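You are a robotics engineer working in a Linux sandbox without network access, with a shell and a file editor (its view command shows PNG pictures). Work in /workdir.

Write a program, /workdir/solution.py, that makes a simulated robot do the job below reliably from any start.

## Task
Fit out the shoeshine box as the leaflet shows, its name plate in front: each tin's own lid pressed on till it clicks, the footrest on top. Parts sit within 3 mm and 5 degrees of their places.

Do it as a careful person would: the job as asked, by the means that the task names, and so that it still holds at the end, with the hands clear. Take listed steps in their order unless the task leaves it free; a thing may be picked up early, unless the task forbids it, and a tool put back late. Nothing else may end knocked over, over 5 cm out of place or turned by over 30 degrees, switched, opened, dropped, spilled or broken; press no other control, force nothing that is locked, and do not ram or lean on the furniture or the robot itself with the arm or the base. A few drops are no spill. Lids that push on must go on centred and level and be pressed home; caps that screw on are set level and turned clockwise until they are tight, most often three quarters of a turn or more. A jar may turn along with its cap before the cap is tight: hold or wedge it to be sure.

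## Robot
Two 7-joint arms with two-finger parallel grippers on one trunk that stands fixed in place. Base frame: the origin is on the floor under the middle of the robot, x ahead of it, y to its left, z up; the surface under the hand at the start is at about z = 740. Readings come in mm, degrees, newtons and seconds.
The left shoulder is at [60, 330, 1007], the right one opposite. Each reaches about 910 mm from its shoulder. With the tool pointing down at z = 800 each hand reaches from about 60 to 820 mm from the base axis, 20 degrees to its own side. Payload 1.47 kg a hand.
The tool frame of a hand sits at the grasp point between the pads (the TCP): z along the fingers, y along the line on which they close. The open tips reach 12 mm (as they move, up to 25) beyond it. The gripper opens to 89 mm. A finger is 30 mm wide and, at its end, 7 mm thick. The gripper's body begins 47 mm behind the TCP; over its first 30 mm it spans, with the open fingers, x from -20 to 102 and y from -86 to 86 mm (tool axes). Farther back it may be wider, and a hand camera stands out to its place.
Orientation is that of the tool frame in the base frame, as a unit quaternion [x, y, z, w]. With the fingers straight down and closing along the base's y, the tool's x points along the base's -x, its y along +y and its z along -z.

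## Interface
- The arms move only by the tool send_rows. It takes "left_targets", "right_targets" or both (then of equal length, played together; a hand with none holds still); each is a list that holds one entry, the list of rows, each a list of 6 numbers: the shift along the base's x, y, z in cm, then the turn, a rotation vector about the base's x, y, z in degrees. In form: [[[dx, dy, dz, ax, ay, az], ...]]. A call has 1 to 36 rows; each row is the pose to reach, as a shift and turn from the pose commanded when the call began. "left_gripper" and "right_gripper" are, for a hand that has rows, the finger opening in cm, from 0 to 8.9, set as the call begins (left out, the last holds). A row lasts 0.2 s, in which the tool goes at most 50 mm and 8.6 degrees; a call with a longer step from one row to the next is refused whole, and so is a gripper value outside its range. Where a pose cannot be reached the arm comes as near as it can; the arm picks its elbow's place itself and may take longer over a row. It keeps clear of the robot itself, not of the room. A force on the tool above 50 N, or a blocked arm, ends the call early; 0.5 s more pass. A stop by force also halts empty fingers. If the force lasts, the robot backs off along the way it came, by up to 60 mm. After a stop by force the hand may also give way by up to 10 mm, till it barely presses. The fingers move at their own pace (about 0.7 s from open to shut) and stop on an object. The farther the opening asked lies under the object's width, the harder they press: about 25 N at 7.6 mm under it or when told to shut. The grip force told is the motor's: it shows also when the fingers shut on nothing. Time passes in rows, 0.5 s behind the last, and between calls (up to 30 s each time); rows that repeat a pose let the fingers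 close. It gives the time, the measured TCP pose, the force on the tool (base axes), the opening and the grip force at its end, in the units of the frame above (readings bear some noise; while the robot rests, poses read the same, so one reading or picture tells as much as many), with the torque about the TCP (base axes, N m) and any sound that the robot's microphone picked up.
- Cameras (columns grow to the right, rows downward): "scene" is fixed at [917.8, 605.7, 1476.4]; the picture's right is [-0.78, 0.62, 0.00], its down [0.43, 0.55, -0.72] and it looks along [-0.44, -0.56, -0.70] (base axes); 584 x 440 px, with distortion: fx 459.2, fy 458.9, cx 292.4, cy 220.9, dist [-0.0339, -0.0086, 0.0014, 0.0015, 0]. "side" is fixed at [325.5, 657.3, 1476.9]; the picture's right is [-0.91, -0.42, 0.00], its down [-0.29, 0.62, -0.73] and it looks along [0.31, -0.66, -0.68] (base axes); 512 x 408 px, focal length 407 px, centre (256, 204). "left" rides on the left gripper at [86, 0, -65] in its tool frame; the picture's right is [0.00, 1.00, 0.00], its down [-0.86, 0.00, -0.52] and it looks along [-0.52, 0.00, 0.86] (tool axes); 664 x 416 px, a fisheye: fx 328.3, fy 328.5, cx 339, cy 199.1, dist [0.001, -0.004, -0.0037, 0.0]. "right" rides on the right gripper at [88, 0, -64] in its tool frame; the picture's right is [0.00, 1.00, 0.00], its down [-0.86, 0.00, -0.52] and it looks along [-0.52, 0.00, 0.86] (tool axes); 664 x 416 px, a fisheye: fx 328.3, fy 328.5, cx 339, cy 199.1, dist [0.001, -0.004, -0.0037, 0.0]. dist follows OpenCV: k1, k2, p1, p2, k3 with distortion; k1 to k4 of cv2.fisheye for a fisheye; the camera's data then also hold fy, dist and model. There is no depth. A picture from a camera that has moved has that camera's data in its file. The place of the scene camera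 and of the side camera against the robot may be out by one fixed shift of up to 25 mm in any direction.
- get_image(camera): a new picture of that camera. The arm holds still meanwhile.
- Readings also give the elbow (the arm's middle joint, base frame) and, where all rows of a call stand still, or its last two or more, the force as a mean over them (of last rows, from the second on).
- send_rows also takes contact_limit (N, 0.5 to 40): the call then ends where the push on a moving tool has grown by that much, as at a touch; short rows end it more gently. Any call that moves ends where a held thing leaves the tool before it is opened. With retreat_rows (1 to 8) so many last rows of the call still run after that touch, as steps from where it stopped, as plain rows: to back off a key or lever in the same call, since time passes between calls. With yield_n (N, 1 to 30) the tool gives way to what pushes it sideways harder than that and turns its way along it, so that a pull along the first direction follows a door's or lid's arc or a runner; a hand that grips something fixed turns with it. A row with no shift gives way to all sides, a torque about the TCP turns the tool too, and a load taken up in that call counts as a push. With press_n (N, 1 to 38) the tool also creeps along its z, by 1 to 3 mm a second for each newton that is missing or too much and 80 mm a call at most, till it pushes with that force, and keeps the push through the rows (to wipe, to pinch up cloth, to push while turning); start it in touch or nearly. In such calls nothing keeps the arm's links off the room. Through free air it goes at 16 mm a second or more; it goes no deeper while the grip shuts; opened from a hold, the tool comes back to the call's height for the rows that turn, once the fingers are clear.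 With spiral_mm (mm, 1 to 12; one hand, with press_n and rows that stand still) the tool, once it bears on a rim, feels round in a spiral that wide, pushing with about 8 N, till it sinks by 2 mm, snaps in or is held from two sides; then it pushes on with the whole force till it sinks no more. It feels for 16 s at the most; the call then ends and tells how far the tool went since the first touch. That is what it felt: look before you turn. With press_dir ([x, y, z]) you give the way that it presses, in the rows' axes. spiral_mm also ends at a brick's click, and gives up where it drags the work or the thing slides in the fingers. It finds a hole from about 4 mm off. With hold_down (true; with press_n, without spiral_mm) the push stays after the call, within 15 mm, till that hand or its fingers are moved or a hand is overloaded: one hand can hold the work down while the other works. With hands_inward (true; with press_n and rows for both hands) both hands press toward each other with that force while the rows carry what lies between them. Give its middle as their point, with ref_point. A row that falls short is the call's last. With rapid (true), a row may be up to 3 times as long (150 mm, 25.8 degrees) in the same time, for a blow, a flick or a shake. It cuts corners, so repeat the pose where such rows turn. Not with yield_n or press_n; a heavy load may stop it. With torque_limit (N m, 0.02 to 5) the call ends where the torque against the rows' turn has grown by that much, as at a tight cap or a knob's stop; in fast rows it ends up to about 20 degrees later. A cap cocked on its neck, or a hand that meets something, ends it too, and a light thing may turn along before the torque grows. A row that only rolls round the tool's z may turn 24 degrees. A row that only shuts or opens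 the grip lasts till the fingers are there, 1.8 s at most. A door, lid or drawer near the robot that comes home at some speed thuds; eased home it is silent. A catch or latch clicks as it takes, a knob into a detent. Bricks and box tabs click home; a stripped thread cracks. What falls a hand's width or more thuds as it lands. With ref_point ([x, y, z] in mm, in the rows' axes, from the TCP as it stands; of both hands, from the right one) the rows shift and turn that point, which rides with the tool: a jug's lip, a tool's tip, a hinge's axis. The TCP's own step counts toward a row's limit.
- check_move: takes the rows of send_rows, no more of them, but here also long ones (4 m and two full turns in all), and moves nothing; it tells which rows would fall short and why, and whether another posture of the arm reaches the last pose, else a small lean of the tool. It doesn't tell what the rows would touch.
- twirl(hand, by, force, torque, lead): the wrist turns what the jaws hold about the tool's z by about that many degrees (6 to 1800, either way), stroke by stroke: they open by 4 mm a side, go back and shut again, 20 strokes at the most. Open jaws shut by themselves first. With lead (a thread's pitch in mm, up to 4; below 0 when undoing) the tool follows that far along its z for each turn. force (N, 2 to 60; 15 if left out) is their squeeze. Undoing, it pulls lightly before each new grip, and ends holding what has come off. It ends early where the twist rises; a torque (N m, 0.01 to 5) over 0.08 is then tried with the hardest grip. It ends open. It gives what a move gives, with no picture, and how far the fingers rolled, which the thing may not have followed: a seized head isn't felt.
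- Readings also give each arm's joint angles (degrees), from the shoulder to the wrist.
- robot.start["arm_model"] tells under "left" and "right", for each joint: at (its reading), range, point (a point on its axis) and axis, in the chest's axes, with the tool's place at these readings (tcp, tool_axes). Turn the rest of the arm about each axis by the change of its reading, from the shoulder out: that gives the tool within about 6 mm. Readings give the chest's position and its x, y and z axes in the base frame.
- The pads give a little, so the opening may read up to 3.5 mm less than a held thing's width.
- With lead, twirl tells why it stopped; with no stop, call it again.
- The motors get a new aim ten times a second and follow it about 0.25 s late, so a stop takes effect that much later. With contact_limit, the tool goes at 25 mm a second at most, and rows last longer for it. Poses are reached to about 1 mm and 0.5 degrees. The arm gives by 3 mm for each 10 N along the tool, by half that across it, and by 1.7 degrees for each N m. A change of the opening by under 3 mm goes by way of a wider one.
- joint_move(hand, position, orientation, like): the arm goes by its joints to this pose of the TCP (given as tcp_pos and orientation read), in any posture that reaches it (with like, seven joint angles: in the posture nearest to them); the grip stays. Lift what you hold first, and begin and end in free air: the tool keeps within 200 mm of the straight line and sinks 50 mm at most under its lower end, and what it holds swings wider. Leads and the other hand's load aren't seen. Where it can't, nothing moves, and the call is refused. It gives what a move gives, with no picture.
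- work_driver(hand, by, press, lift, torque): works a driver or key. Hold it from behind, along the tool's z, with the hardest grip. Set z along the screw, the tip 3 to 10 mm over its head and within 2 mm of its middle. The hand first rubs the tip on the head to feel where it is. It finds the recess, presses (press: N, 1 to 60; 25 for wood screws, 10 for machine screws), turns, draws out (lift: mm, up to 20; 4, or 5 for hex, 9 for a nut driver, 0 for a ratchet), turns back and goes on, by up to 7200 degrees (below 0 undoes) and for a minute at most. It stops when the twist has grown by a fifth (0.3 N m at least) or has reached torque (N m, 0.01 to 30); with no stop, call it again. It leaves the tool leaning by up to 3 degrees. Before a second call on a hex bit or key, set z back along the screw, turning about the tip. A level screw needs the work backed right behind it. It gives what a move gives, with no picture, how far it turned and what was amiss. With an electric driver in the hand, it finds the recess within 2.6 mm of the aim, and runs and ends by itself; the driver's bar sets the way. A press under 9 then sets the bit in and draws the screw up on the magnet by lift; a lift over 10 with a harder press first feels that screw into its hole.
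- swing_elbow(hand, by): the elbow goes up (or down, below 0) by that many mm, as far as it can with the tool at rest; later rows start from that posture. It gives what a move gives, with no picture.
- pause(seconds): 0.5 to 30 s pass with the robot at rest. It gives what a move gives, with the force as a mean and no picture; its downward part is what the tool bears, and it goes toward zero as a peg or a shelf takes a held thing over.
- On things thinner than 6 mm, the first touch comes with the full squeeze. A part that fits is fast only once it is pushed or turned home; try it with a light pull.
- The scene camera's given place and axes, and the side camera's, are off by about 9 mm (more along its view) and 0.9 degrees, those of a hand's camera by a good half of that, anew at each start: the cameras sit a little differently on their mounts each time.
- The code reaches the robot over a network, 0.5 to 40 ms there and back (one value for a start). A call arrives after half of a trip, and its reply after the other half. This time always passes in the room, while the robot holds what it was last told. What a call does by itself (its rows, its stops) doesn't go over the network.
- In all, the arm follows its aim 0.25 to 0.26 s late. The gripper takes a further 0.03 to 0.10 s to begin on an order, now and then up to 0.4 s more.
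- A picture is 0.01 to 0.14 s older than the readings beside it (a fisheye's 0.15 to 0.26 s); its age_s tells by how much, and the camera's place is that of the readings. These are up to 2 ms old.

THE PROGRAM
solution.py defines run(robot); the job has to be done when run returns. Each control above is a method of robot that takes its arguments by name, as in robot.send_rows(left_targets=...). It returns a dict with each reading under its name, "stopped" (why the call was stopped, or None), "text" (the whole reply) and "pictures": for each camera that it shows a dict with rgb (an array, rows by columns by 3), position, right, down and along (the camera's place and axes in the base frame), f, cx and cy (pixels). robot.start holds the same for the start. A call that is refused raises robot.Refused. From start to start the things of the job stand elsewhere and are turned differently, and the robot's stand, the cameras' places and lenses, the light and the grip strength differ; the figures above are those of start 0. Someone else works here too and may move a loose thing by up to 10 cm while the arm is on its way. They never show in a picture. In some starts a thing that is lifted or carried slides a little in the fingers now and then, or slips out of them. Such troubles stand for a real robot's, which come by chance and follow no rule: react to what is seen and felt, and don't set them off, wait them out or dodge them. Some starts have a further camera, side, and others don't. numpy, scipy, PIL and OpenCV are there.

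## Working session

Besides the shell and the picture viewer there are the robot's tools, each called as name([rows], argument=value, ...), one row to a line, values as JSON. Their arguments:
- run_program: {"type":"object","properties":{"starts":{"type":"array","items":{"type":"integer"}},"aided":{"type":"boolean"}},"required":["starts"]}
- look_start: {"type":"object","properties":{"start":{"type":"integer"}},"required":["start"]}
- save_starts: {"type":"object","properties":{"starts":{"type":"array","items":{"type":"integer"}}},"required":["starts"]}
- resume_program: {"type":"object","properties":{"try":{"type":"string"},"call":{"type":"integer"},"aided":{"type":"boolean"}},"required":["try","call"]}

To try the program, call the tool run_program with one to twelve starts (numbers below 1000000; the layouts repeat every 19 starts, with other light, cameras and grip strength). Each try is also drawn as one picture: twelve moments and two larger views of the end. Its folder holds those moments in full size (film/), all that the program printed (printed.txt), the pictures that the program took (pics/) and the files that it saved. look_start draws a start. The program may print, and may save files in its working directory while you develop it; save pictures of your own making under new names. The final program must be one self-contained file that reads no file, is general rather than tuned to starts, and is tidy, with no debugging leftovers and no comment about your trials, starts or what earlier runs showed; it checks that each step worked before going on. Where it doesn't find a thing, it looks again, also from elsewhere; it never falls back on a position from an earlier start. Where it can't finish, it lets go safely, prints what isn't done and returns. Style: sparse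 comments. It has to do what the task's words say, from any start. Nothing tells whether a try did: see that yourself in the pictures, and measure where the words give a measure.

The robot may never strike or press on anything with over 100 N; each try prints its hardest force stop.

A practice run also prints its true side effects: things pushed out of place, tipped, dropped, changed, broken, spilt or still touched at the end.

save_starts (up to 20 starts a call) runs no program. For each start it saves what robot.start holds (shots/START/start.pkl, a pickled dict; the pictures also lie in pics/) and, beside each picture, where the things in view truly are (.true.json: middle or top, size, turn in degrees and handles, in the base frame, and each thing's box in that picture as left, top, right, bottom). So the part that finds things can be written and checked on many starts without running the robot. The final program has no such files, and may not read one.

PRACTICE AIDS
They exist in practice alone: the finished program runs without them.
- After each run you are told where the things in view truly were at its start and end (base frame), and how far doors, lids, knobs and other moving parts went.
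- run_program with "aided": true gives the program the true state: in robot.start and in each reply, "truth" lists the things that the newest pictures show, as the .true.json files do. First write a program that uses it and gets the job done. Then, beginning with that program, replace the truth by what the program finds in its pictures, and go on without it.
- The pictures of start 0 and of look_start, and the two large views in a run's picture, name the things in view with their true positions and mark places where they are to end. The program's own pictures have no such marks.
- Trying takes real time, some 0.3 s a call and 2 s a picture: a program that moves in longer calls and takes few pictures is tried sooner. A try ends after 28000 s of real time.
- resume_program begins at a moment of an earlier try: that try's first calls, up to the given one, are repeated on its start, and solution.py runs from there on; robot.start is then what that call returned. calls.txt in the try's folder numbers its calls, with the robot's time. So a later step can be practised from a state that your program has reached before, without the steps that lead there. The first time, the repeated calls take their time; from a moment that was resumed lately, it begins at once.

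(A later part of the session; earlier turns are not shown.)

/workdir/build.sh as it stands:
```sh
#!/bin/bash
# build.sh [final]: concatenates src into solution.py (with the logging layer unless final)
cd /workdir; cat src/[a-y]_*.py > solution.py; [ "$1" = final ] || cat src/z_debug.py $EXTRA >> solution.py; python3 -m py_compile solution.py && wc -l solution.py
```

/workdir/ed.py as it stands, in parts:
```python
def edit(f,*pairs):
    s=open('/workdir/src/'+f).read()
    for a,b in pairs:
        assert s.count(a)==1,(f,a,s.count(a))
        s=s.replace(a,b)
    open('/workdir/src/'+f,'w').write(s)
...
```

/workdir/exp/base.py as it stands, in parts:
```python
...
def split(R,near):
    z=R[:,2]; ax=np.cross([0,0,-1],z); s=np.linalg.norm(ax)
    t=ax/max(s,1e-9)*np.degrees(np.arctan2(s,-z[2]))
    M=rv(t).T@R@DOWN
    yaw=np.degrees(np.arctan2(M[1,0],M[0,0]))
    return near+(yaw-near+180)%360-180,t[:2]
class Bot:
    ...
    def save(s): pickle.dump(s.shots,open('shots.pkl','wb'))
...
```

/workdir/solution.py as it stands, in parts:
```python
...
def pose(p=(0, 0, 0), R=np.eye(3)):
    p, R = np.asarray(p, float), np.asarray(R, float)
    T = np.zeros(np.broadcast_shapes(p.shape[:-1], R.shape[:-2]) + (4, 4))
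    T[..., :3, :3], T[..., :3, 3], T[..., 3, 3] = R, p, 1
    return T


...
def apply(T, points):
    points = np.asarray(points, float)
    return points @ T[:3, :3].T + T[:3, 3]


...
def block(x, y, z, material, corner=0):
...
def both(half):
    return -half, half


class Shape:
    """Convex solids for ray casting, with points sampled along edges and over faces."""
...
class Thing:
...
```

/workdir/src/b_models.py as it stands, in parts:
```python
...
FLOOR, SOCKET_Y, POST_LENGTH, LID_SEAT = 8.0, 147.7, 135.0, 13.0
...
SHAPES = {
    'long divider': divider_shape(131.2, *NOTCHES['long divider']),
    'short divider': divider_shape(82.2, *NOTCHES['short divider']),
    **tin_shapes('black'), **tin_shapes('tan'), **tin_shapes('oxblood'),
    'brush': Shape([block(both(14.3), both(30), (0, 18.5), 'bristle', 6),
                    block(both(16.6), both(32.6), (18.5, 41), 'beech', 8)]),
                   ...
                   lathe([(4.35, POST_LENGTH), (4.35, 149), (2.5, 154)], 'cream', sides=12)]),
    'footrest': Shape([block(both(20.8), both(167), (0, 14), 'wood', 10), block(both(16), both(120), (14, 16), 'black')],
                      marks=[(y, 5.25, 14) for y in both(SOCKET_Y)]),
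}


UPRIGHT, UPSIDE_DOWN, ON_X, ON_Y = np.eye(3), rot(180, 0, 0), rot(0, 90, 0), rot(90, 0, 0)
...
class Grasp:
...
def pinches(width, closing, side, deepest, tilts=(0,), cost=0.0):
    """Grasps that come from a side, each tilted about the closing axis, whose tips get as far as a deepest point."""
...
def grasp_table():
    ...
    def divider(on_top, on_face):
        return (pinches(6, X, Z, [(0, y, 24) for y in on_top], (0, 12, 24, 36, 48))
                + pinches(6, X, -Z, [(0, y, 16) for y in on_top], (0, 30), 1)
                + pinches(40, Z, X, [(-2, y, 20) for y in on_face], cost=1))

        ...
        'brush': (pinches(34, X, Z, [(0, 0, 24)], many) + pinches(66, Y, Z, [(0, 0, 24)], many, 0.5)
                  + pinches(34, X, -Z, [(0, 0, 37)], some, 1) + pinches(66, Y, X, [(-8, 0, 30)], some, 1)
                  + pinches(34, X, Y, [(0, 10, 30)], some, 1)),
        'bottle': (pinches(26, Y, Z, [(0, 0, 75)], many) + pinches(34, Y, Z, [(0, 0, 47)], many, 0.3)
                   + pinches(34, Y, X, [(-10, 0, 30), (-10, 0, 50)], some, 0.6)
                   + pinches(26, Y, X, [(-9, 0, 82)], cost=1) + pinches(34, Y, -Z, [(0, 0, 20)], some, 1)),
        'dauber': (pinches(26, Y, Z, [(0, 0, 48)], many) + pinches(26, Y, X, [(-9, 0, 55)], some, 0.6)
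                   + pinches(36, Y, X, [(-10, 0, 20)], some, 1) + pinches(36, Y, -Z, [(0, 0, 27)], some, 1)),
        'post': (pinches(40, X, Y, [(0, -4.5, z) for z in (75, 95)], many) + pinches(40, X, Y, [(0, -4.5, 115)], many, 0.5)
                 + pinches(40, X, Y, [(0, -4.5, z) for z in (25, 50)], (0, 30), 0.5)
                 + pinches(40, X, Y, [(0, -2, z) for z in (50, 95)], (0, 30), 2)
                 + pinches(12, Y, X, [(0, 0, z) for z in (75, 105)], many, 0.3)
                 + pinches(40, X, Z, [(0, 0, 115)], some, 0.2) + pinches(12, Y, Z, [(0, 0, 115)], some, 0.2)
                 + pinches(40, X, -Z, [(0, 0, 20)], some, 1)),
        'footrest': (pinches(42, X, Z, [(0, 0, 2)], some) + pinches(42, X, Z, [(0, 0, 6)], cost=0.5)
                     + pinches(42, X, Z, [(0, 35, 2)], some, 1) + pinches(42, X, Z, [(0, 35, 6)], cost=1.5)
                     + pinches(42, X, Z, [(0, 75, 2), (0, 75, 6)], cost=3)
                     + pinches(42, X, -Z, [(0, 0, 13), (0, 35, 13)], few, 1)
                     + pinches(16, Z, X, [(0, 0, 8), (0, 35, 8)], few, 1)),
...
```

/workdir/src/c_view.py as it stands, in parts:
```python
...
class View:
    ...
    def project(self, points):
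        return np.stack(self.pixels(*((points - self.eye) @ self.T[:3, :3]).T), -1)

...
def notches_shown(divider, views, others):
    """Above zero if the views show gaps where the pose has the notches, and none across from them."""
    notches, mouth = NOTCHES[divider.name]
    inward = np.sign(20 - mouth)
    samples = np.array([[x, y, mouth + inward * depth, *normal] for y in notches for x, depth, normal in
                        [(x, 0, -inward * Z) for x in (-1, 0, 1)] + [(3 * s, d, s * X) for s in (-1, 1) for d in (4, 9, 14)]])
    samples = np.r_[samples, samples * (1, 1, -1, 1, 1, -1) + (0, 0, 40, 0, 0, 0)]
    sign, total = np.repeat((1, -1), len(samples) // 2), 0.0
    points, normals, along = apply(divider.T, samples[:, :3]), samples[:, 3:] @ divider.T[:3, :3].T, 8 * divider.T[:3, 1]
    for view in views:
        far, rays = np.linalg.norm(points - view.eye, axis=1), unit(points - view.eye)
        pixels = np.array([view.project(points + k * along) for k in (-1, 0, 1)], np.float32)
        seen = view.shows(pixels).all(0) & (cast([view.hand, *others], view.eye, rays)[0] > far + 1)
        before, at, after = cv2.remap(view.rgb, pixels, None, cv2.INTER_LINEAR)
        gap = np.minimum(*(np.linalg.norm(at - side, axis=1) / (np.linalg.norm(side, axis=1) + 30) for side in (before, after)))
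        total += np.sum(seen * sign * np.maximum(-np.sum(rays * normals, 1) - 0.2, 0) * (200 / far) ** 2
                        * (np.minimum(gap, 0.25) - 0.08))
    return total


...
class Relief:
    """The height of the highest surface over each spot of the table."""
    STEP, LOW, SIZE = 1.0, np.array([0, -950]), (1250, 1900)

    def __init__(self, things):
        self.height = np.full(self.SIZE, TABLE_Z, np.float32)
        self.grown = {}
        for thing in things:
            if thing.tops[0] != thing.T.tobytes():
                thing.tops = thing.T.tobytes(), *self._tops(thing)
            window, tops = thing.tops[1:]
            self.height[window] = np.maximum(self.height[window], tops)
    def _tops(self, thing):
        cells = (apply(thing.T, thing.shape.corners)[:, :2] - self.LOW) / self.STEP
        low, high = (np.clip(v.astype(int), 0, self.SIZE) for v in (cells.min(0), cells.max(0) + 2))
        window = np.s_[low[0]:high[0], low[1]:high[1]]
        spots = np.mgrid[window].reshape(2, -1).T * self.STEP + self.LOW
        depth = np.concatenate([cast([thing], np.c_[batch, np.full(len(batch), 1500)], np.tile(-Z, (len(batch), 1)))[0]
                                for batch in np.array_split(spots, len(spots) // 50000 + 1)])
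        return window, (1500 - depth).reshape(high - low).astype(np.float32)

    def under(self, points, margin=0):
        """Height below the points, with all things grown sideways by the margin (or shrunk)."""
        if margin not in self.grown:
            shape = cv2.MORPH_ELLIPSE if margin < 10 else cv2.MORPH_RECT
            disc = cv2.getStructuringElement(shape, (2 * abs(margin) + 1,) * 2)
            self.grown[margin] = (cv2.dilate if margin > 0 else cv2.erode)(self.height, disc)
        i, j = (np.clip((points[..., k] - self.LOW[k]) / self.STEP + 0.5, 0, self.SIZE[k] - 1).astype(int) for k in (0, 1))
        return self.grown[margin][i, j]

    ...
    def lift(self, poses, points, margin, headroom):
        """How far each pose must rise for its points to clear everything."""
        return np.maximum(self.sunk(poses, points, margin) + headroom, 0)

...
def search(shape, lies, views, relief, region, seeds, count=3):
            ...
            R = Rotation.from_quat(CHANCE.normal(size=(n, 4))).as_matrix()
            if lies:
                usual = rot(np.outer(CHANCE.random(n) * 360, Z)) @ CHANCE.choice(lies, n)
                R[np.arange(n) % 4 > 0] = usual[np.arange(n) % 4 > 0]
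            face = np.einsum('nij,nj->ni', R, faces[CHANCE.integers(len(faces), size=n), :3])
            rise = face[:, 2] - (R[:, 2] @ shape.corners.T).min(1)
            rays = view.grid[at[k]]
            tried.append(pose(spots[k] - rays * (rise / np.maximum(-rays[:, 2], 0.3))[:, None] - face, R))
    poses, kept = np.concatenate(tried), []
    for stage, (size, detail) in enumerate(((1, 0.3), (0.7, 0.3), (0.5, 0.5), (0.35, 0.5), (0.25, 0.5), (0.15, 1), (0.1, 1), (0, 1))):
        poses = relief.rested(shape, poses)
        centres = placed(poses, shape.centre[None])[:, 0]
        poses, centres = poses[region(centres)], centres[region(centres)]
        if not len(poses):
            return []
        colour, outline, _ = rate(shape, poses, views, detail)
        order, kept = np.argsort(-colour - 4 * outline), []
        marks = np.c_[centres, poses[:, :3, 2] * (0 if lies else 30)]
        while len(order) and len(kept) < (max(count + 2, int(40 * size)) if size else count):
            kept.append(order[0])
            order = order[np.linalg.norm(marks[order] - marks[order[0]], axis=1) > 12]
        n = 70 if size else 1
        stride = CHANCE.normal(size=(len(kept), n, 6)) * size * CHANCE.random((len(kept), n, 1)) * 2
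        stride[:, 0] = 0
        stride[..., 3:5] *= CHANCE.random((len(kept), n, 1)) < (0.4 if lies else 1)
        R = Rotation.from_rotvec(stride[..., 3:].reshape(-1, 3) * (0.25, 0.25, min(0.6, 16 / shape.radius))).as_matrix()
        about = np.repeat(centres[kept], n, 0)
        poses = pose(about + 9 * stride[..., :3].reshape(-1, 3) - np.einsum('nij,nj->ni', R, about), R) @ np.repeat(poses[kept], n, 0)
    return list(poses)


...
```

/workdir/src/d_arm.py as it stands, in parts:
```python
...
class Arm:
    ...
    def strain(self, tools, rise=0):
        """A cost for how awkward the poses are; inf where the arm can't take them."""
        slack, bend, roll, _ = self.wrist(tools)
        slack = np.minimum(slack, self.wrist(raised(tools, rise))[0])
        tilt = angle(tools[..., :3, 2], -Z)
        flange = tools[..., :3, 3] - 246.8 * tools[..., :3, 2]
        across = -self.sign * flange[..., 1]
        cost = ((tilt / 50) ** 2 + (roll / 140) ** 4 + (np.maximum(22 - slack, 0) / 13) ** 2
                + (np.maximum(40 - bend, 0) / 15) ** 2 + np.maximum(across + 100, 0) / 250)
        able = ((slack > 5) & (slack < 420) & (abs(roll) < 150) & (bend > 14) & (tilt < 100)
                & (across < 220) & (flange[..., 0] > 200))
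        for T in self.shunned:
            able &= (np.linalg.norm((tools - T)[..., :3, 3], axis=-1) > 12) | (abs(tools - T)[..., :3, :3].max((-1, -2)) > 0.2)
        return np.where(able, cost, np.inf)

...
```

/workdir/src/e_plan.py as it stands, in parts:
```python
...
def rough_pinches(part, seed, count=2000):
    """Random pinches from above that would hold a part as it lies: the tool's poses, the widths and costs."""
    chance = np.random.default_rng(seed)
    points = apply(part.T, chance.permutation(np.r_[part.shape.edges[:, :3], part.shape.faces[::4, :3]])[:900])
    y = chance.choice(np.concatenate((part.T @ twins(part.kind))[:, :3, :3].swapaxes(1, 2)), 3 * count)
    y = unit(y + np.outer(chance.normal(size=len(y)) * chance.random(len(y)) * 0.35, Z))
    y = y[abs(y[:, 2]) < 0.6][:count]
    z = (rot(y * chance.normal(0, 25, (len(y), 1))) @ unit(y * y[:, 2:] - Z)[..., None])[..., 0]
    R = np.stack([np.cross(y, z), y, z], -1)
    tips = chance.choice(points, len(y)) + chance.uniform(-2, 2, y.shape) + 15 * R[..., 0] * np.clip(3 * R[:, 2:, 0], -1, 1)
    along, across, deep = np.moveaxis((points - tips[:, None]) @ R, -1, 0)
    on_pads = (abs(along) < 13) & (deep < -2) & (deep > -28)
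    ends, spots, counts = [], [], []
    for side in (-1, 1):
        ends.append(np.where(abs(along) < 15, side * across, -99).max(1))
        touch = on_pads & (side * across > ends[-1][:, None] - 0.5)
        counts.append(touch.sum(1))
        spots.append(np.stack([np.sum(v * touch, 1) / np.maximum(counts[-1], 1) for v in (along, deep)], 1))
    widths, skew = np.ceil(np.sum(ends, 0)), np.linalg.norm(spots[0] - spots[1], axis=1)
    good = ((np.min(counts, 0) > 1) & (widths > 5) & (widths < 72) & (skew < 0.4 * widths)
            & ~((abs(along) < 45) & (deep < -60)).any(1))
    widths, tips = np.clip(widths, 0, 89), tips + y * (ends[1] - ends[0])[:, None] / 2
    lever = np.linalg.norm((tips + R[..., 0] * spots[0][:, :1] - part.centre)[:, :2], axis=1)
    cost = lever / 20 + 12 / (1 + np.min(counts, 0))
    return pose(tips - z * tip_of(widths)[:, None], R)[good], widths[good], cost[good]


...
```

```bash
cd /workdir && cat > /tmp/e1.py <<'EOF'
from ed import *
edit('b_models.py',
("""    'footrest': Shape([block(both(20.8), both(167), (0, 14), 'wood', 10), block(both(16), both(120), (14, 16), 'black')],
                      marks=[(y, 5.25, 14) for y in both(SOCKET_Y)]),
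}

""", """    'footrest': Shape([block(both(20.8), both(167), (0, 14), 'wood', 10),
                       block(both(16), both(120), (14, 16), 'black')], marks=[(y, 5.25, 14) for y in both(SOCKET_Y)]),
}
"""),
("""for z in (75, 95)], many) + pinches(40, X, Y, [(0, -4.5, 115)], many, 0.5)
""", """for z in (75, 95)], many)
                 + pinches(40, X, Y, [(0, -4.5, 115)], many, 0.5)
"""))
edit('c_view.py',
("""    samples = np.array([[x, y, mouth + inward * depth, *normal] for y in notches for x, depth, normal in
                        [(x, 0, -inward * Z) for x in (-1, 0, 1)] + [(3 * s, d, s * X) for s in (-1, 1) for d in (4, 9, 14)]])
""", """    section = [(x, 0, -inward * Z) for x in (-1, 0, 1)] + [(3 * s, d, s * X) for s in (-1, 1) for d in (4, 9, 14)]
    samples = np.array([[x, y, mouth + inward * depth, *normal] for y in notches for x, depth, normal in section])
"""),
("""    points, normals, along = apply(divider.T, samples[:, :3]), samples[:, 3:] @ divider.T[:3, :3].T, 8 * divider.T[:3, 1]
""", """    points, normals = apply(divider.T, samples[:, :3]), samples[:, 3:] @ divider.T[:3, :3].T
"""),
("view.project(points + k * along) for k in (-1, 0, 1)]", "view.project(points + k * divider.T[:3, 1]) for k in (-8, 0, 8)]"),
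("""        gap = np.minimum(*(np.linalg.norm(at - side, axis=1) / (np.linalg.norm(side, axis=1) + 30) for side in (before, after)))
""", """        gap = np.minimum(*(np.linalg.norm(at - side, axis=1) / (np.linalg.norm(side, axis=1) + 30)
                           for side in (before, after)))
"""),
("""        i, j = (np.clip((points[..., k] - self.LOW[k]) / self.STEP + 0.5, 0, self.SIZE[k] - 1).astype(int) for k in (0, 1))
""", """        i, j = (np.clip(points[..., k] - self.LOW[k] + 0.5, 0, self.SIZE[k] - 1).astype(int) for k in (0, 1))
"""),
('''    """The height of the highest surface over each spot of the table."""
    STEP, LOW, SIZE = 1.0, np.array([0, -950]), (1250, 1900)
''', '''    """The height of the highest surface over each square millimetre of the table."""
    LOW, SIZE = (0.0, -950.0), (1250, 1900)
'''),
("cells = (apply(thing.T, thing.shape.corners)[:, :2] - self.LOW) / self.STEP", "cells = apply(thing.T, thing.shape.corners)[:, :2] - self.LOW"),
(".reshape(2, -1).T * self.STEP + self.LOW", ".reshape(2, -1).T + self.LOW"),
("""    poses, kept = np.concatenate(tried), []
    for stage, (size, detail) in enumerate(((1, 0.3), (0.7, 0.3), (0.5, 0.5), (0.35, 0.5), (0.25, 0.5), (0.15, 1), (0.1, 1), (0, 1))):
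""", """    poses = np.concatenate(tried)
    for size, detail in (1, 0.3), (0.7, 0.3), (0.5, 0.5), (0.35, 0.5), (0.25, 0.5), (0.15, 1), (0.1, 1), (0, 1):
"""),
("""        poses = pose(about + 9 * stride[..., :3].reshape(-1, 3) - np.einsum('nij,nj->ni', R, about), R) @ np.repeat(poses[kept], n, 0)
""", """        shift = about + 9 * stride[..., :3].reshape(-1, 3) - np.einsum('nij,nj->ni', R, about)
        poses = pose(shift, R) @ np.repeat(poses[kept], n, 0)
"""))
edit('d_arm.py',
("""            able &= (np.linalg.norm((tools - T)[..., :3, 3], axis=-1) > 12) | (abs(tools - T)[..., :3, :3].max((-1, -2)) > 0.2)
""", """            apart = abs(tools - T)[..., :3, :]
            able &= (np.linalg.norm(apart[..., 3], axis=-1) > 12) | (apart[..., :3].max((-1, -2)) > 0.2)
"""))
edit('e_plan.py',
("""    tips = chance.choice(points, len(y)) + chance.uniform(-2, 2, y.shape) + 15 * R[..., 0] * np.clip(3 * R[:, 2:, 0], -1, 1)
""", """    tips = chance.choice(points, len(y)) + chance.uniform(-2, 2, y.shape)
    tips += 15 * R[..., 0] * np.clip(3 * R[:, 2:, 0], -1, 1)
"""))
EOF
PYTHONPATH=. python3 /tmp/e1.py; ./build.sh final; grep -n "STEP\b\|\.LOW" solution.py; awk 'length > 120' solution.py; cat dev.py | head -40; OMP_NUM_THREADS=1 python3 -c "
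import solution as s, numpy as np
b=s.Thing('bench', s.BENCH, s.pose((640,0,749))); x=s.Thing('box', s.BOX, s.pose((640,0,749)))
r=s.Relief([b,x]); print(r.under(np.array([[640,0,0],[640+88,0,0],[300,0,0],[500,0,0.]])), r.lift(s.pose((640,0,760))[None], s.SHAPES['footrest'].edges[:,:3],0,0))
"
```

```text
2027 solution.py
469:HUE_LOW, HUE_STEP, HUE_CELLS = np.array([-0.9, -0.7, 2.4]), np.array([0.0125, 0.0175, 0.15]), (200, 130, 24)
479:    axes = [low + step * np.arange(n) for low, step, n in zip(HUE_LOW, HUE_STEP, HUE_CELLS)]
567:        cells = np.clip(np.rint((hue(rgb * self.balance) - HUE_LOW) / HUE_STEP), 0, np.array(HUE_CELLS) - 1).astype(int)
823:        cells = apply(thing.T, thing.shape.corners)[:, :2] - self.LOW
826:        spots = np.mgrid[window].reshape(2, -1).T + self.LOW
837:        i, j = (np.clip(points[..., k] - self.LOW[k] + 0.5, 0, self.SIZE[k] - 1).astype(int) for k in (0, 1))
import glob,pickle,time,sys
for f in sorted(glob.glob('/workdir/src/[a-y]_*.py')): exec(compile(open(f).read(),f,'exec'))
from PIL import Image
from mont import mont
RUN={s:glob.glob(f'/workdir/runs/00[78]_start{s}')[0] for s in range(19,38)}
def load(d,mounts=None,uniq=True):
    S=pickle.load(open(d+'/shots.pkl','rb')); mounts=mounts or {'left':np.zeros(6),'right':np.zeros(6)}; V=[]
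    for p in S:
        if uniq and V and np.linalg.norm(V[-1].tool[:3,3]-p['tcp'][0])<4 : continue
        V.append(View(p,mounts[p['hand']],pose(*p['tcp']),p['width'])); V[-1].side=p['hand']; V[-1].tag=p['tag']
    return V,mounts
def truths(V):
    d={}
    for v in V:
        for t in v.picture['truth'] or []: d.update({(t['name'],tuple(t['centre'])):t} if kind_of(t['name']) in [*SHAPES,'box'] and (t['name']!='post') and t['centre'][1]>-760 else {})
    return list(d.values())
def draw(v,things,others=(),s=2,crop=None,col=(0,255,255)):
    im=np.clip(v.rgb*(1.1),0,255).astype(np.uint8); im=cv2.resize(im,None,fx=s,fy=s,interpolation=cv2.INTER_CUBIC)
    for t in things:
        _,px,n=v.edges_in_sight(t,list(others))
        for p,k in zip(px,n):
            q=(p+.5)*s-.5; d=np.array([-k[1],k[0]])*1.0
            cv2.line(im,tuple(np.round((q-d)*16).astype(int)),tuple(np.round((q+d)*16).astype(int)),col,1,cv2.LINE_AA,4)
    if crop is not None:
        c,r=crop; c=(v.project(np.array([c],float))[0]*s).astype(int); im=np.pad(im,((2*r,2*r),(2*r,2*r),(0,0)))
        c=np.clip(c,-r,np.array(im.shape[1::-1])-3*r-1); im=im[c[1]+r:c[1]+3*r,c[0]+r:c[0]+3*r]
    return im
np.set_printoptions(precision=2,suppress=True,linewidth=170)
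def kind_of(n):
    for k,v in (('lid',None),('tin',None),('post','post'),('brush','brush'),('bottle','bottle'),('dauber','dauber'),('box','box')):
        if k in n and (k!='tin' or n.endswith('tin')): return v or n.split()[1]+' '+k
    return n
def true_thing(t):
    """pose from truth when it is unambiguous, else None"""
    k=kind_of(t['name'])
    if k not in SHAPES: return None
    sh=SHAPES[k]
    if k=='post':
        if t['tilt']==90: R=rot(0,0,t['yaw'])@rot(90,0,0)
        elif t['tilt']==0: R=rot(0,0,t['yaw'])
[757. 799. 740. 749.] [39.]
```

run_program(starts=[104,105,106,107,108,109])

```text
start 104: the program ran to its end; ended at 998 s after 588 calls; force stops 0; side effects: none; picture: runs/031_start104/film.png
truly, at the start (base frame, mm): long divider middle [801.0, 33.0, 769.0], turned -90.0 degrees; short divider middle [781.0, 368.0, 769.0], turned -90.0 degrees; footrest post middle [670.0, 485.0, 755.0], turned -16.0 degrees; short divider middle [781.0, -302.0, 769.0], turned -90.0 degrees; footrest post middle [625.0, -341.0, 755.0], turned 165.0 degrees; footrest middle [521.0, 33.0, 757.0], turned -90.0 degrees; small black polish tin middle [551.0, 418.0, 759.0], turned -90.0 degrees; small tan polish tin middle [551.0, 336.0, 759.0], turned -90.0 degrees; small oxblood polish tin middle [551.0, 254.0, 759.0], turned -90.0 degrees; wax dauber middle [452.0, 155.0, 774.0], turned -21.0 degrees; shoe white bottle middle [556.0, 527.0, 786.0], turned 125.0 degrees; small buffing brush middle [721.0, -279.0, 770.0], turned 60.0 degrees; small black polish lid middle [551.0, -270.0, 754.0], turned -90.0 degrees; small tan polish lid middle [551.0, -188.0, 754.0], turned -90.0 degrees; small oxblood polish lid middle [557.0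, -436.0, 750.0], turned 61.0 degrees; shoeshine box middle [666.0, 33.0, 774.0], turned -90.0 degrees
truly, at the end (base frame, mm): long divider middle [666.0, 33.0, 777.0], turned -90.0 degrees; short divider middle [665.0, 78.0, 777.0], turned -180.0 degrees; footrest post middle [665.0, 180.0, 834.0], turned 0.0 degrees; short divider middle [666.0, -12.0, 777.0], turned -180.0 degrees; footrest post middle [666.0, -115.0, 834.0], turned -180.0 degrees; footrest middle [666.0, 33.0, 900.0], turned -90.0 degrees; small black polish tin middle [623.0, 122.0, 767.0], turned -148.0 degrees; small tan polish tin middle [622.0, 33.0, 767.0], turned -128.0 degrees; small oxblood polish tin middle [623.0, -57.0, 767.0], turned -130.0 degrees; wax dauber middle [708.0, 124.0, 791.0], turned -22.0 degrees; shoe white bottle middle [709.0, 33.0, 803.0], turned 96.0 degrees; small buffing brush middle [709.0, -56.0, 778.0], turned 90.0 degrees; small black polish lid middle [623.0, 122.0, 775.0], turned -31.0 degrees; small tan polish lid middle [622.0, 33.0, 775.0], turned -59.0 degrees; small oxblood polish lid middle [623.0, -57.0, 775.0], turned -161.0 degrees; slat middle [338.0, -782.0, 756.0], turned -90.0 degrees
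The box is fitted out.

start 105: the program ran to its end; ended at 1312 s after 762 calls; force stops 0; side effects: none; picture: runs/031_start105/film.png
truly, at the start (base frame, mm): long divider middle [751.0, -17.0, 769.0], turned -90.0 degrees; short divider middle [731.0, 318.0, 769.0], turned -90.0 degrees; footrest post middle [427.0, -46.0, 751.0], turned 1.0 degrees; short divider middle [731.0, -352.0, 769.0], turned -90.0 degrees; footrest post middle [342.0, -122.0, 746.0], turned -6.0 degrees; footrest middle [471.0, -17.0, 757.0], turned -90.0 degrees; small black polish tin middle [504.0, 403.0, 759.0], turned 97.0 degrees; small tan polish tin middle [501.0, 286.0, 759.0], turned -90.0 degrees; small oxblood polish tin middle [501.0, 204.0, 759.0], turned -90.0 degrees; wax dauber middle [406.0, 275.0, 774.0], turned 79.0 degrees; shoe white bottle middle [377.0, 167.0, 786.0], turned -95.0 degrees; small buffing brush middle [418.0, -449.0, 766.0], turned -164.0 degrees; small black polish lid middle [501.0, -320.0, 754.0], turned -90.0 degrees; small tan polish lid middle [501.0, -238.0, 754.0], turned -90.0 degrees; small oxblood polish lid middle [501.0, -402.0, 754.0], turned -90.0 degrees; shoeshine box middle [616.0, -17.0, 774.0], turned -90.0 degrees
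truly, at the end (base frame, mm): long divider middle [615.0, -18.0, 777.0], turned -90.0 degrees; short divider middle [615.0, 27.0, 777.0], turned 0.0 degrees; footrest post middle [615.0, 129.0, 834.0], turned -180.0 degrees; short divider middle [616.0, -63.0, 777.0], turned 0.0 degrees; footrest post middle [616.0, -165.0, 834.0], turned -179.0 degrees; footrest middle [615.0, -18.0, 900.0], turned -90.0 degrees; small black polish tin middle [573.0, 71.0, 767.0], turned 46.0 degrees; small tan polish tin middle [572.0, -19.0, 767.0], turned -129.0 degrees; small oxblood polish tin middle [573.0, -108.0, 767.0], turned -109.0 degrees; wax dauber middle [658.0, 72.0, 791.0], turned 53.0 degrees; shoe white bottle middle [658.0, -18.0, 803.0], turned 2.0 degrees; small buffing brush middle [660.0, -108.0, 778.0], turned 90.0 degrees; small black polish lid middle [573.0, 71.0, 775.0], turned 45.0 degrees; small tan polish lid middle [572.0, -19.0, 775.0], turned -57.0 degrees; small oxblood polish lid middle [573.0, -108.0, 775.0], turned -28.0 degrees
the tan tin is no longer where it was
the post slipped out of the fingers
the footrest slipped out of the fingers
The box is fitted out.

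start 106: the program ran to its end; ended at 1117 s after 642 calls; force stops 0; side effects: none; picture: runs/031_start106/film.png
truly, at the start (base frame, mm): long divider middle [801.0, -67.0, 769.0], turned -90.0 degrees; short divider middle [781.0, 268.0, 769.0], turned -90.0 degrees; footrest post middle [403.0, 76.0, 746.0], turned 134.0 degrees; short divider middle [781.0, -402.0, 769.0], turned -90.0 degrees; footrest post middle [463.0, -472.0, 752.0], turned -145.0 degrees; footrest middle [521.0, -67.0, 757.0], turned -90.0 degrees; small black polish tin middle [558.0, 403.0, 755.0], turned -85.0 degrees; small tan polish tin middle [570.0, 247.0, 759.0], turned 23.0 degrees; small oxblood polish tin middle [551.0, 154.0, 759.0], turned -90.0 degrees; wax dauber middle [707.0, 218.0, 783.0], turned -150.0 degrees; shoe white bottle middle [423.0, 363.0, 757.0], turned -90.0 degrees; small buffing brush middle [636.0, -386.0, 770.0], turned -65.0 degrees; small black polish lid middle [551.0, -370.0, 754.0], turned -90.0 degrees; small tan polish lid middle [551.0, -288.0, 754.0], turned -90.0 degrees; small oxblood polish lid middle [541.0, -465.0, 754.0], turned 47.0 degrees; shoeshine box middle [666.0, -67.0, 774.0], turned -90.0 degrees
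truly, at the end (base frame, mm): long divider middle [666.0, -67.0, 777.0], turned -90.0 degrees; short divider middle [666.0, -21.0, 777.0], turned 0.0 degrees; footrest post middle [666.0, 81.0, 834.0], turned 0.0 degrees; short divider middle [667.0, -111.0, 777.0], turned 0.0 degrees; footrest post middle [667.0, -214.0, 834.0], turned -180.0 degrees; footrest middle [667.0, -66.0, 900.0], turned -90.0 degrees; small black polish tin middle [623.0, 24.0, 767.0], turned -159.0 degrees; small tan polish tin middle [623.0, -66.0, 767.0], turned -15.0 degrees; small oxblood polish tin middle [624.0, -155.0, 767.0], turned -89.0 degrees; wax dauber middle [709.0, 24.0, 791.0], turned 129.0 degrees; shoe white bottle middle [708.0, -67.0, 803.0], turned -85.0 degrees; small buffing brush middle [709.0, -155.0, 778.0], turned 90.0 degrees; small black polish lid middle [623.0, 24.0, 775.0], turned -34.0 degrees; small tan polish lid middle [623.0, -66.0, 775.0], turned -55.0 degrees; small oxblood polish lid middle [624.0, -155.0, 775.0], turned 147.0 degrees
the oxblood lid slipped out of the fingers
The box is fitted out.

start 107: the program ran to its end; ended at 974 s after 567 calls; force stops 0; side effects: none; picture: runs/031_start107/film.png
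truly, at the start (base frame, mm): long divider middle [751.0, -67.0, 769.0], turned -90.0 degrees; short divider middle [731.0, 268.0, 769.0], turned -90.0 degrees; footrest post middle [801.0, 294.0, 755.0], turned -27.0 degrees; short divider middle [731.0, -402.0, 769.0], turned -90.0 degrees; footrest post middle [625.0, -491.0, 755.0], turned 14.0 degrees; footrest middle [471.0, -67.0, 757.0], turned -90.0 degrees; small black polish tin middle [493.0, 338.0, 759.0], turned 77.0 degrees; small tan polish tin middle [500.0, 249.0, 759.0], turned -91.0 degrees; small oxblood polish tin middle [501.0, 154.0, 759.0], turned -90.0 degrees; wax dauber middle [747.0, 120.0, 783.0], turned -54.0 degrees; shoe white bottle middle [635.0, 252.0, 795.0], turned -88.0 degrees; small buffing brush middle [587.0, -335.0, 770.0], turned 58.0 degrees; small black polish lid middle [501.0, -370.0, 754.0], turned -90.0 degrees; small tan polish lid middle [501.0, -288.0, 754.0], turned -90.0 degrees; small oxblood polish lid middle [501.0, -452.0, 754.0], turned -90.0 degrees; shoeshine box middle [616.0, -67.0, 774.0], turned -90.0 degrees
truly, at the end (base frame, mm): long divider middle [616.0, -67.0, 777.0], turned -90.0 degrees; short divider middle [616.0, -21.0, 777.0], turned 0.0 degrees; footrest post middle [616.0, 81.0, 834.0], turned 0.0 degrees; short divider middle [617.0, -111.0, 777.0], turned 0.0 degrees; footrest post middle [617.0, -214.0, 834.0], turned -180.0 degrees; footrest middle [617.0, -66.0, 900.0], turned -90.0 degrees; small black polish tin middle [574.0, 24.0, 767.0], turned 30.0 degrees; small tan polish tin middle [572.0, -66.0, 767.0], turned -132.0 degrees; small oxblood polish tin middle [572.0, -157.0, 767.0], turned -99.0 degrees; wax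 dauber middle [658.0, 23.0, 791.0], turned -95.0 degrees; shoe white bottle middle [659.0, -65.0, 803.0], turned 158.0 degrees; small buffing brush middle [658.0, -157.0, 778.0], turned 90.0 degrees; small black polish lid middle [574.0, 24.0, 775.0], turned -42.0 degrees; small tan polish lid middle [572.0, -66.0, 775.0], turned -54.0 degrees; small oxblood polish lid middle [572.0, -157.0, 775.0], turned -29.0 degrees
The box is fitted out.

start 108: the program ran to its end; ended at 1135 s after 651 calls; force stops 0; side effects: none; picture: runs/031_start108/film.png
truly, at the start (base frame, mm): long divider middle [751.0, -167.0, 769.0], turned -90.0 degrees; short divider middle [731.0, 168.0, 769.0], turned -90.0 degrees; footrest post middle [572.0, 58.0, 755.0], turned -25.0 degrees; short divider middle [731.0, -502.0, 769.0], turned -90.0 degrees; footrest post middle [594.0, -612.0, 755.0], turned -16.0 degrees; footrest middle [471.0, -167.0, 757.0], turned -90.0 degrees; small black polish tin middle [521.0, 302.0, 755.0], turned 75.0 degrees; small tan polish tin middle [503.0, 120.0, 759.0], turned 9.0 degrees; small oxblood polish tin middle [501.0, 54.0, 759.0], turned -90.0 degrees; wax dauber middle [662.0, 229.0, 783.0], turned 85.0 degrees; shoe white bottle middle [387.0, 107.0, 786.0], turned -36.0 degrees; small buffing brush middle [485.0, -690.0, 761.0], turned -157.0 degrees; small black polish lid middle [501.0, -470.0, 754.0], turned -90.0 degrees; small tan polish lid middle [501.0, -388.0, 754.0], turned -90.0 degrees; small oxblood polish lid middle [501.0, -552.0, 754.0], turned -90.0 degrees; shoeshine box middle [616.0, -167.0, 774.0], turned -90.0 degrees
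truly, at the end (base frame, mm): long divider middle [616.0, -167.0, 777.0], turned -90.0 degrees; short divider middle [616.0, -122.0, 777.0], turned 0.0 degrees; footrest post middle [617.0, -20.0, 834.0], turned 0.0 degrees; short divider middle [617.0, -212.0, 777.0], turned 0.0 degrees; footrest post middle [616.0, -314.0, 834.0], turned -179.0 degrees; footrest middle [616.0, -167.0, 900.0], turned -90.0 degrees; small black polish tin middle [573.0, -77.0, 767.0], turned 11.0 degrees; small tan polish tin middle [574.0, -168.0, 767.0], turned 0.0 degrees; small oxblood polish tin middle [574.0, -258.0, 767.0], turned -58.0 degrees; wax dauber middle [660.0, -77.0, 791.0], turned -29.0 degrees; shoe white bottle middle [659.0, -167.0, 803.0], turned -72.0 degrees; small buffing brush middle [660.0, -257.0, 778.0], turned -90.0 degrees; small black polish lid middle [573.0, -77.0, 775.0], turned -27.0 degrees; small tan polish lid middle [574.0, -168.0, 775.0], turned -40.0 degrees; small oxblood polish lid middle [574.0, -258.0, 775.0], turned -21.0 degrees; shoeshine box middle [616.0, -167.0, 774.0], turned -90.0 degrees
The box is fitted out.

start 109: the program ran to its end; ended at 1007 s after 597 calls; force stops 0; side effects: none; picture: runs/031_start109/film.png
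truly, at the start (base frame, mm): long divider middle [751.0, -117.0, 769.0], turned -90.0 degrees; short divider middle [731.0, 218.0, 769.0], turned -90.0 degrees; footrest post middle [689.0, 282.0, 826.0], turned 60.0 degrees; short divider middle [731.0, -452.0, 769.0], turned -90.0 degrees; footrest post middle [350.0, -235.0, 746.0], turned 21.0 degrees; footrest middle [471.0, -117.0, 757.0], turned -90.0 degrees; small black polish tin middle [482.0, 281.0, 759.0], turned 24.0 degrees; small tan polish tin middle [501.0, 186.0, 759.0], turned -90.0 degrees; small oxblood polish tin middle [501.0, 104.0, 759.0], turned -90.0 degrees; wax dauber middle [632.0, 226.0, 783.0], turned 46.0 degrees; shoe white bottle middle [832.0, 204.0, 795.0], turned -35.0 degrees; small buffing brush middle [589.0, -483.0, 770.0], turned -111.0 degrees; small black polish lid middle [501.0, -420.0, 754.0], turned -90.0 degrees; small tan polish lid middle [521.0, -338.0, 754.0], turned -24.0 degrees; small oxblood polish lid middle [501.0, -502.0, 754.0], turned -90.0 degrees; shoeshine box middle [616.0, -117.0, 774.0], turned -90.0 degrees
truly, at the end (base frame, mm): long divider middle [618.0, -116.0, 777.0], turned -90.0 degrees; short divider middle [617.0, -70.0, 777.0], turned 0.0 degrees; footrest post middle [616.0, 31.0, 834.0], turned 0.0 degrees; short divider middle [618.0, -161.0, 777.0], turned 0.0 degrees; footrest post middle [618.0, -263.0, 834.0], turned -180.0 degrees; footrest middle [617.0, -116.0, 900.0], turned -90.0 degrees; small black polish tin middle [574.0, -26.0, 767.0], turned -17.0 degrees; small tan polish tin middle [573.0, -115.0, 767.0], turned -120.0 degrees; small oxblood polish tin middle [575.0, -205.0, 767.0], turned -86.0 degrees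; wax dauber middle [659.0, -24.0, 791.0], turned -73.0 degrees; shoe white bottle middle [660.0, -116.0, 803.0], turned -130.0 degrees; small buffing brush middle [660.0, -205.0, 778.0], turned -90.0 degrees; small black polish lid middle [574.0, -26.0, 775.0], turned -37.0 degrees; small tan polish lid middle [573.0, -115.0, 775.0], turned 21.0 degrees; small oxblood polish lid middle [575.0, -205.0, 775.0], turned -30.0 degrees
The box is fitted out.
```

View /workdir/runs/031_start105/film.png

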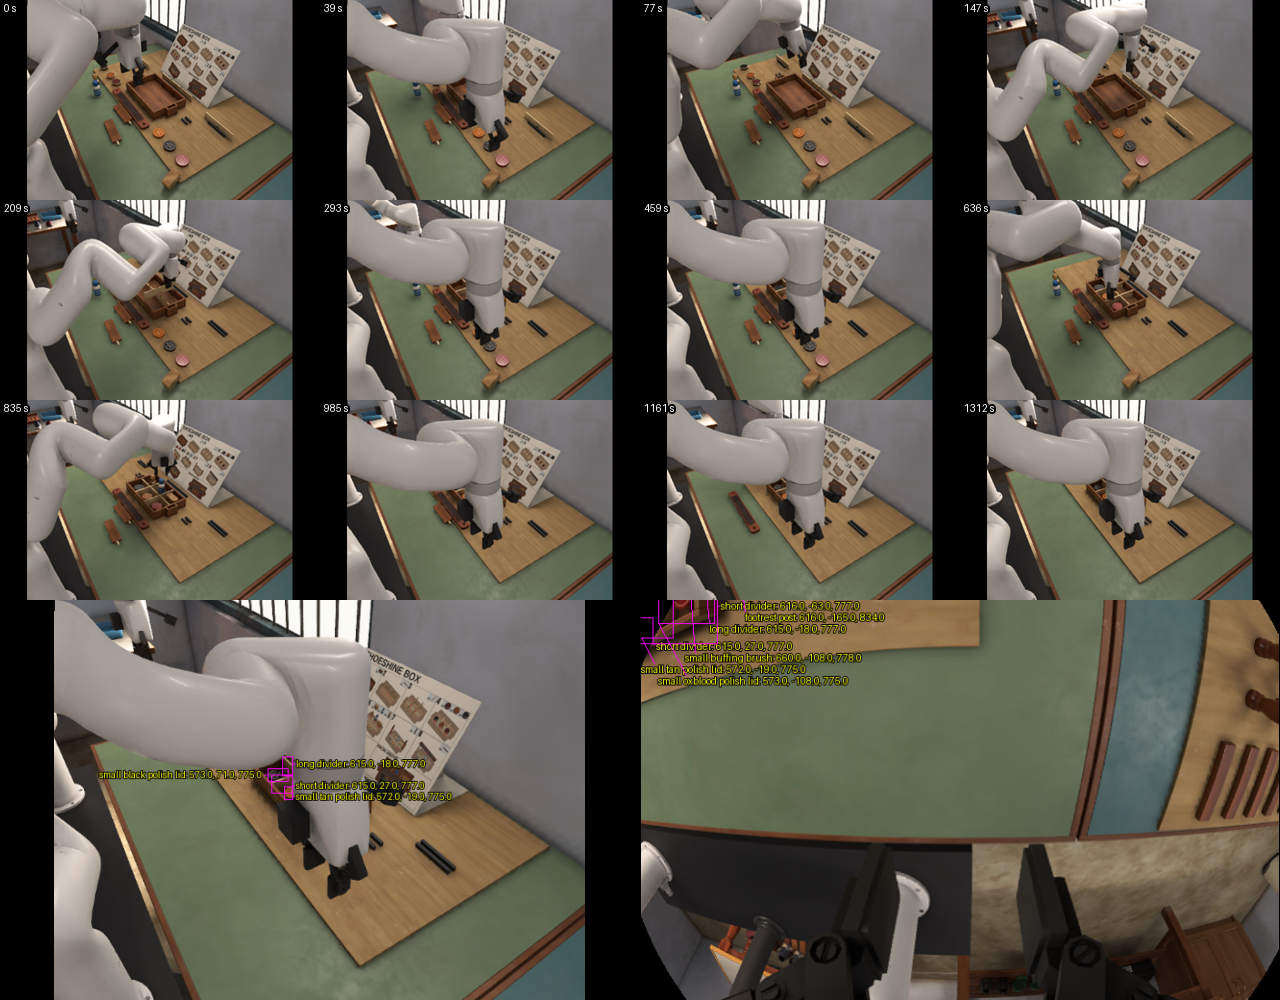

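```bash
cd /workdir; cp solution.py final_031.py; ls runs/031_start105 runs/031_start105/film | head -40; df -h /workdir | tail -1
```

```text
runs/031_start105:
calls.txt
film
film.png
pics
printed.txt
solution.py

runs/031_start105/film:
00_0s.png
01_39s.png
02_77s.png
03_147s.png
04_209s.png
05_293s.png
06_459s.png
07_636s.png
08_835s.png
09_985s.png
10_1161s.png
11_1312s.png
/dev/vda        252G  2.6G   79G   4% /
```

```bash
cd /workdir && cat > lastpics.py <<'EOF'
import sys,glob
from PIL import Image
D=sorted(glob.glob(f'runs/{sys.argv[1]}_*'))
W=Image.new('RGB',(3*480,((len(D)+2)//3)*340))
for i,d in enumerate(D):
    f=sorted(glob.glob(d+'/pics/*.png'),key=lambda p:int(p.split('/')[-1].split('_')[0]))[-2]
    W.paste(Image.open(f).crop((100,0,580,340)),(i%3*480,i//3*340))
W.save('v/a.png')
EOF
python3 lastpics.py 031
```

```text
(no output)
```

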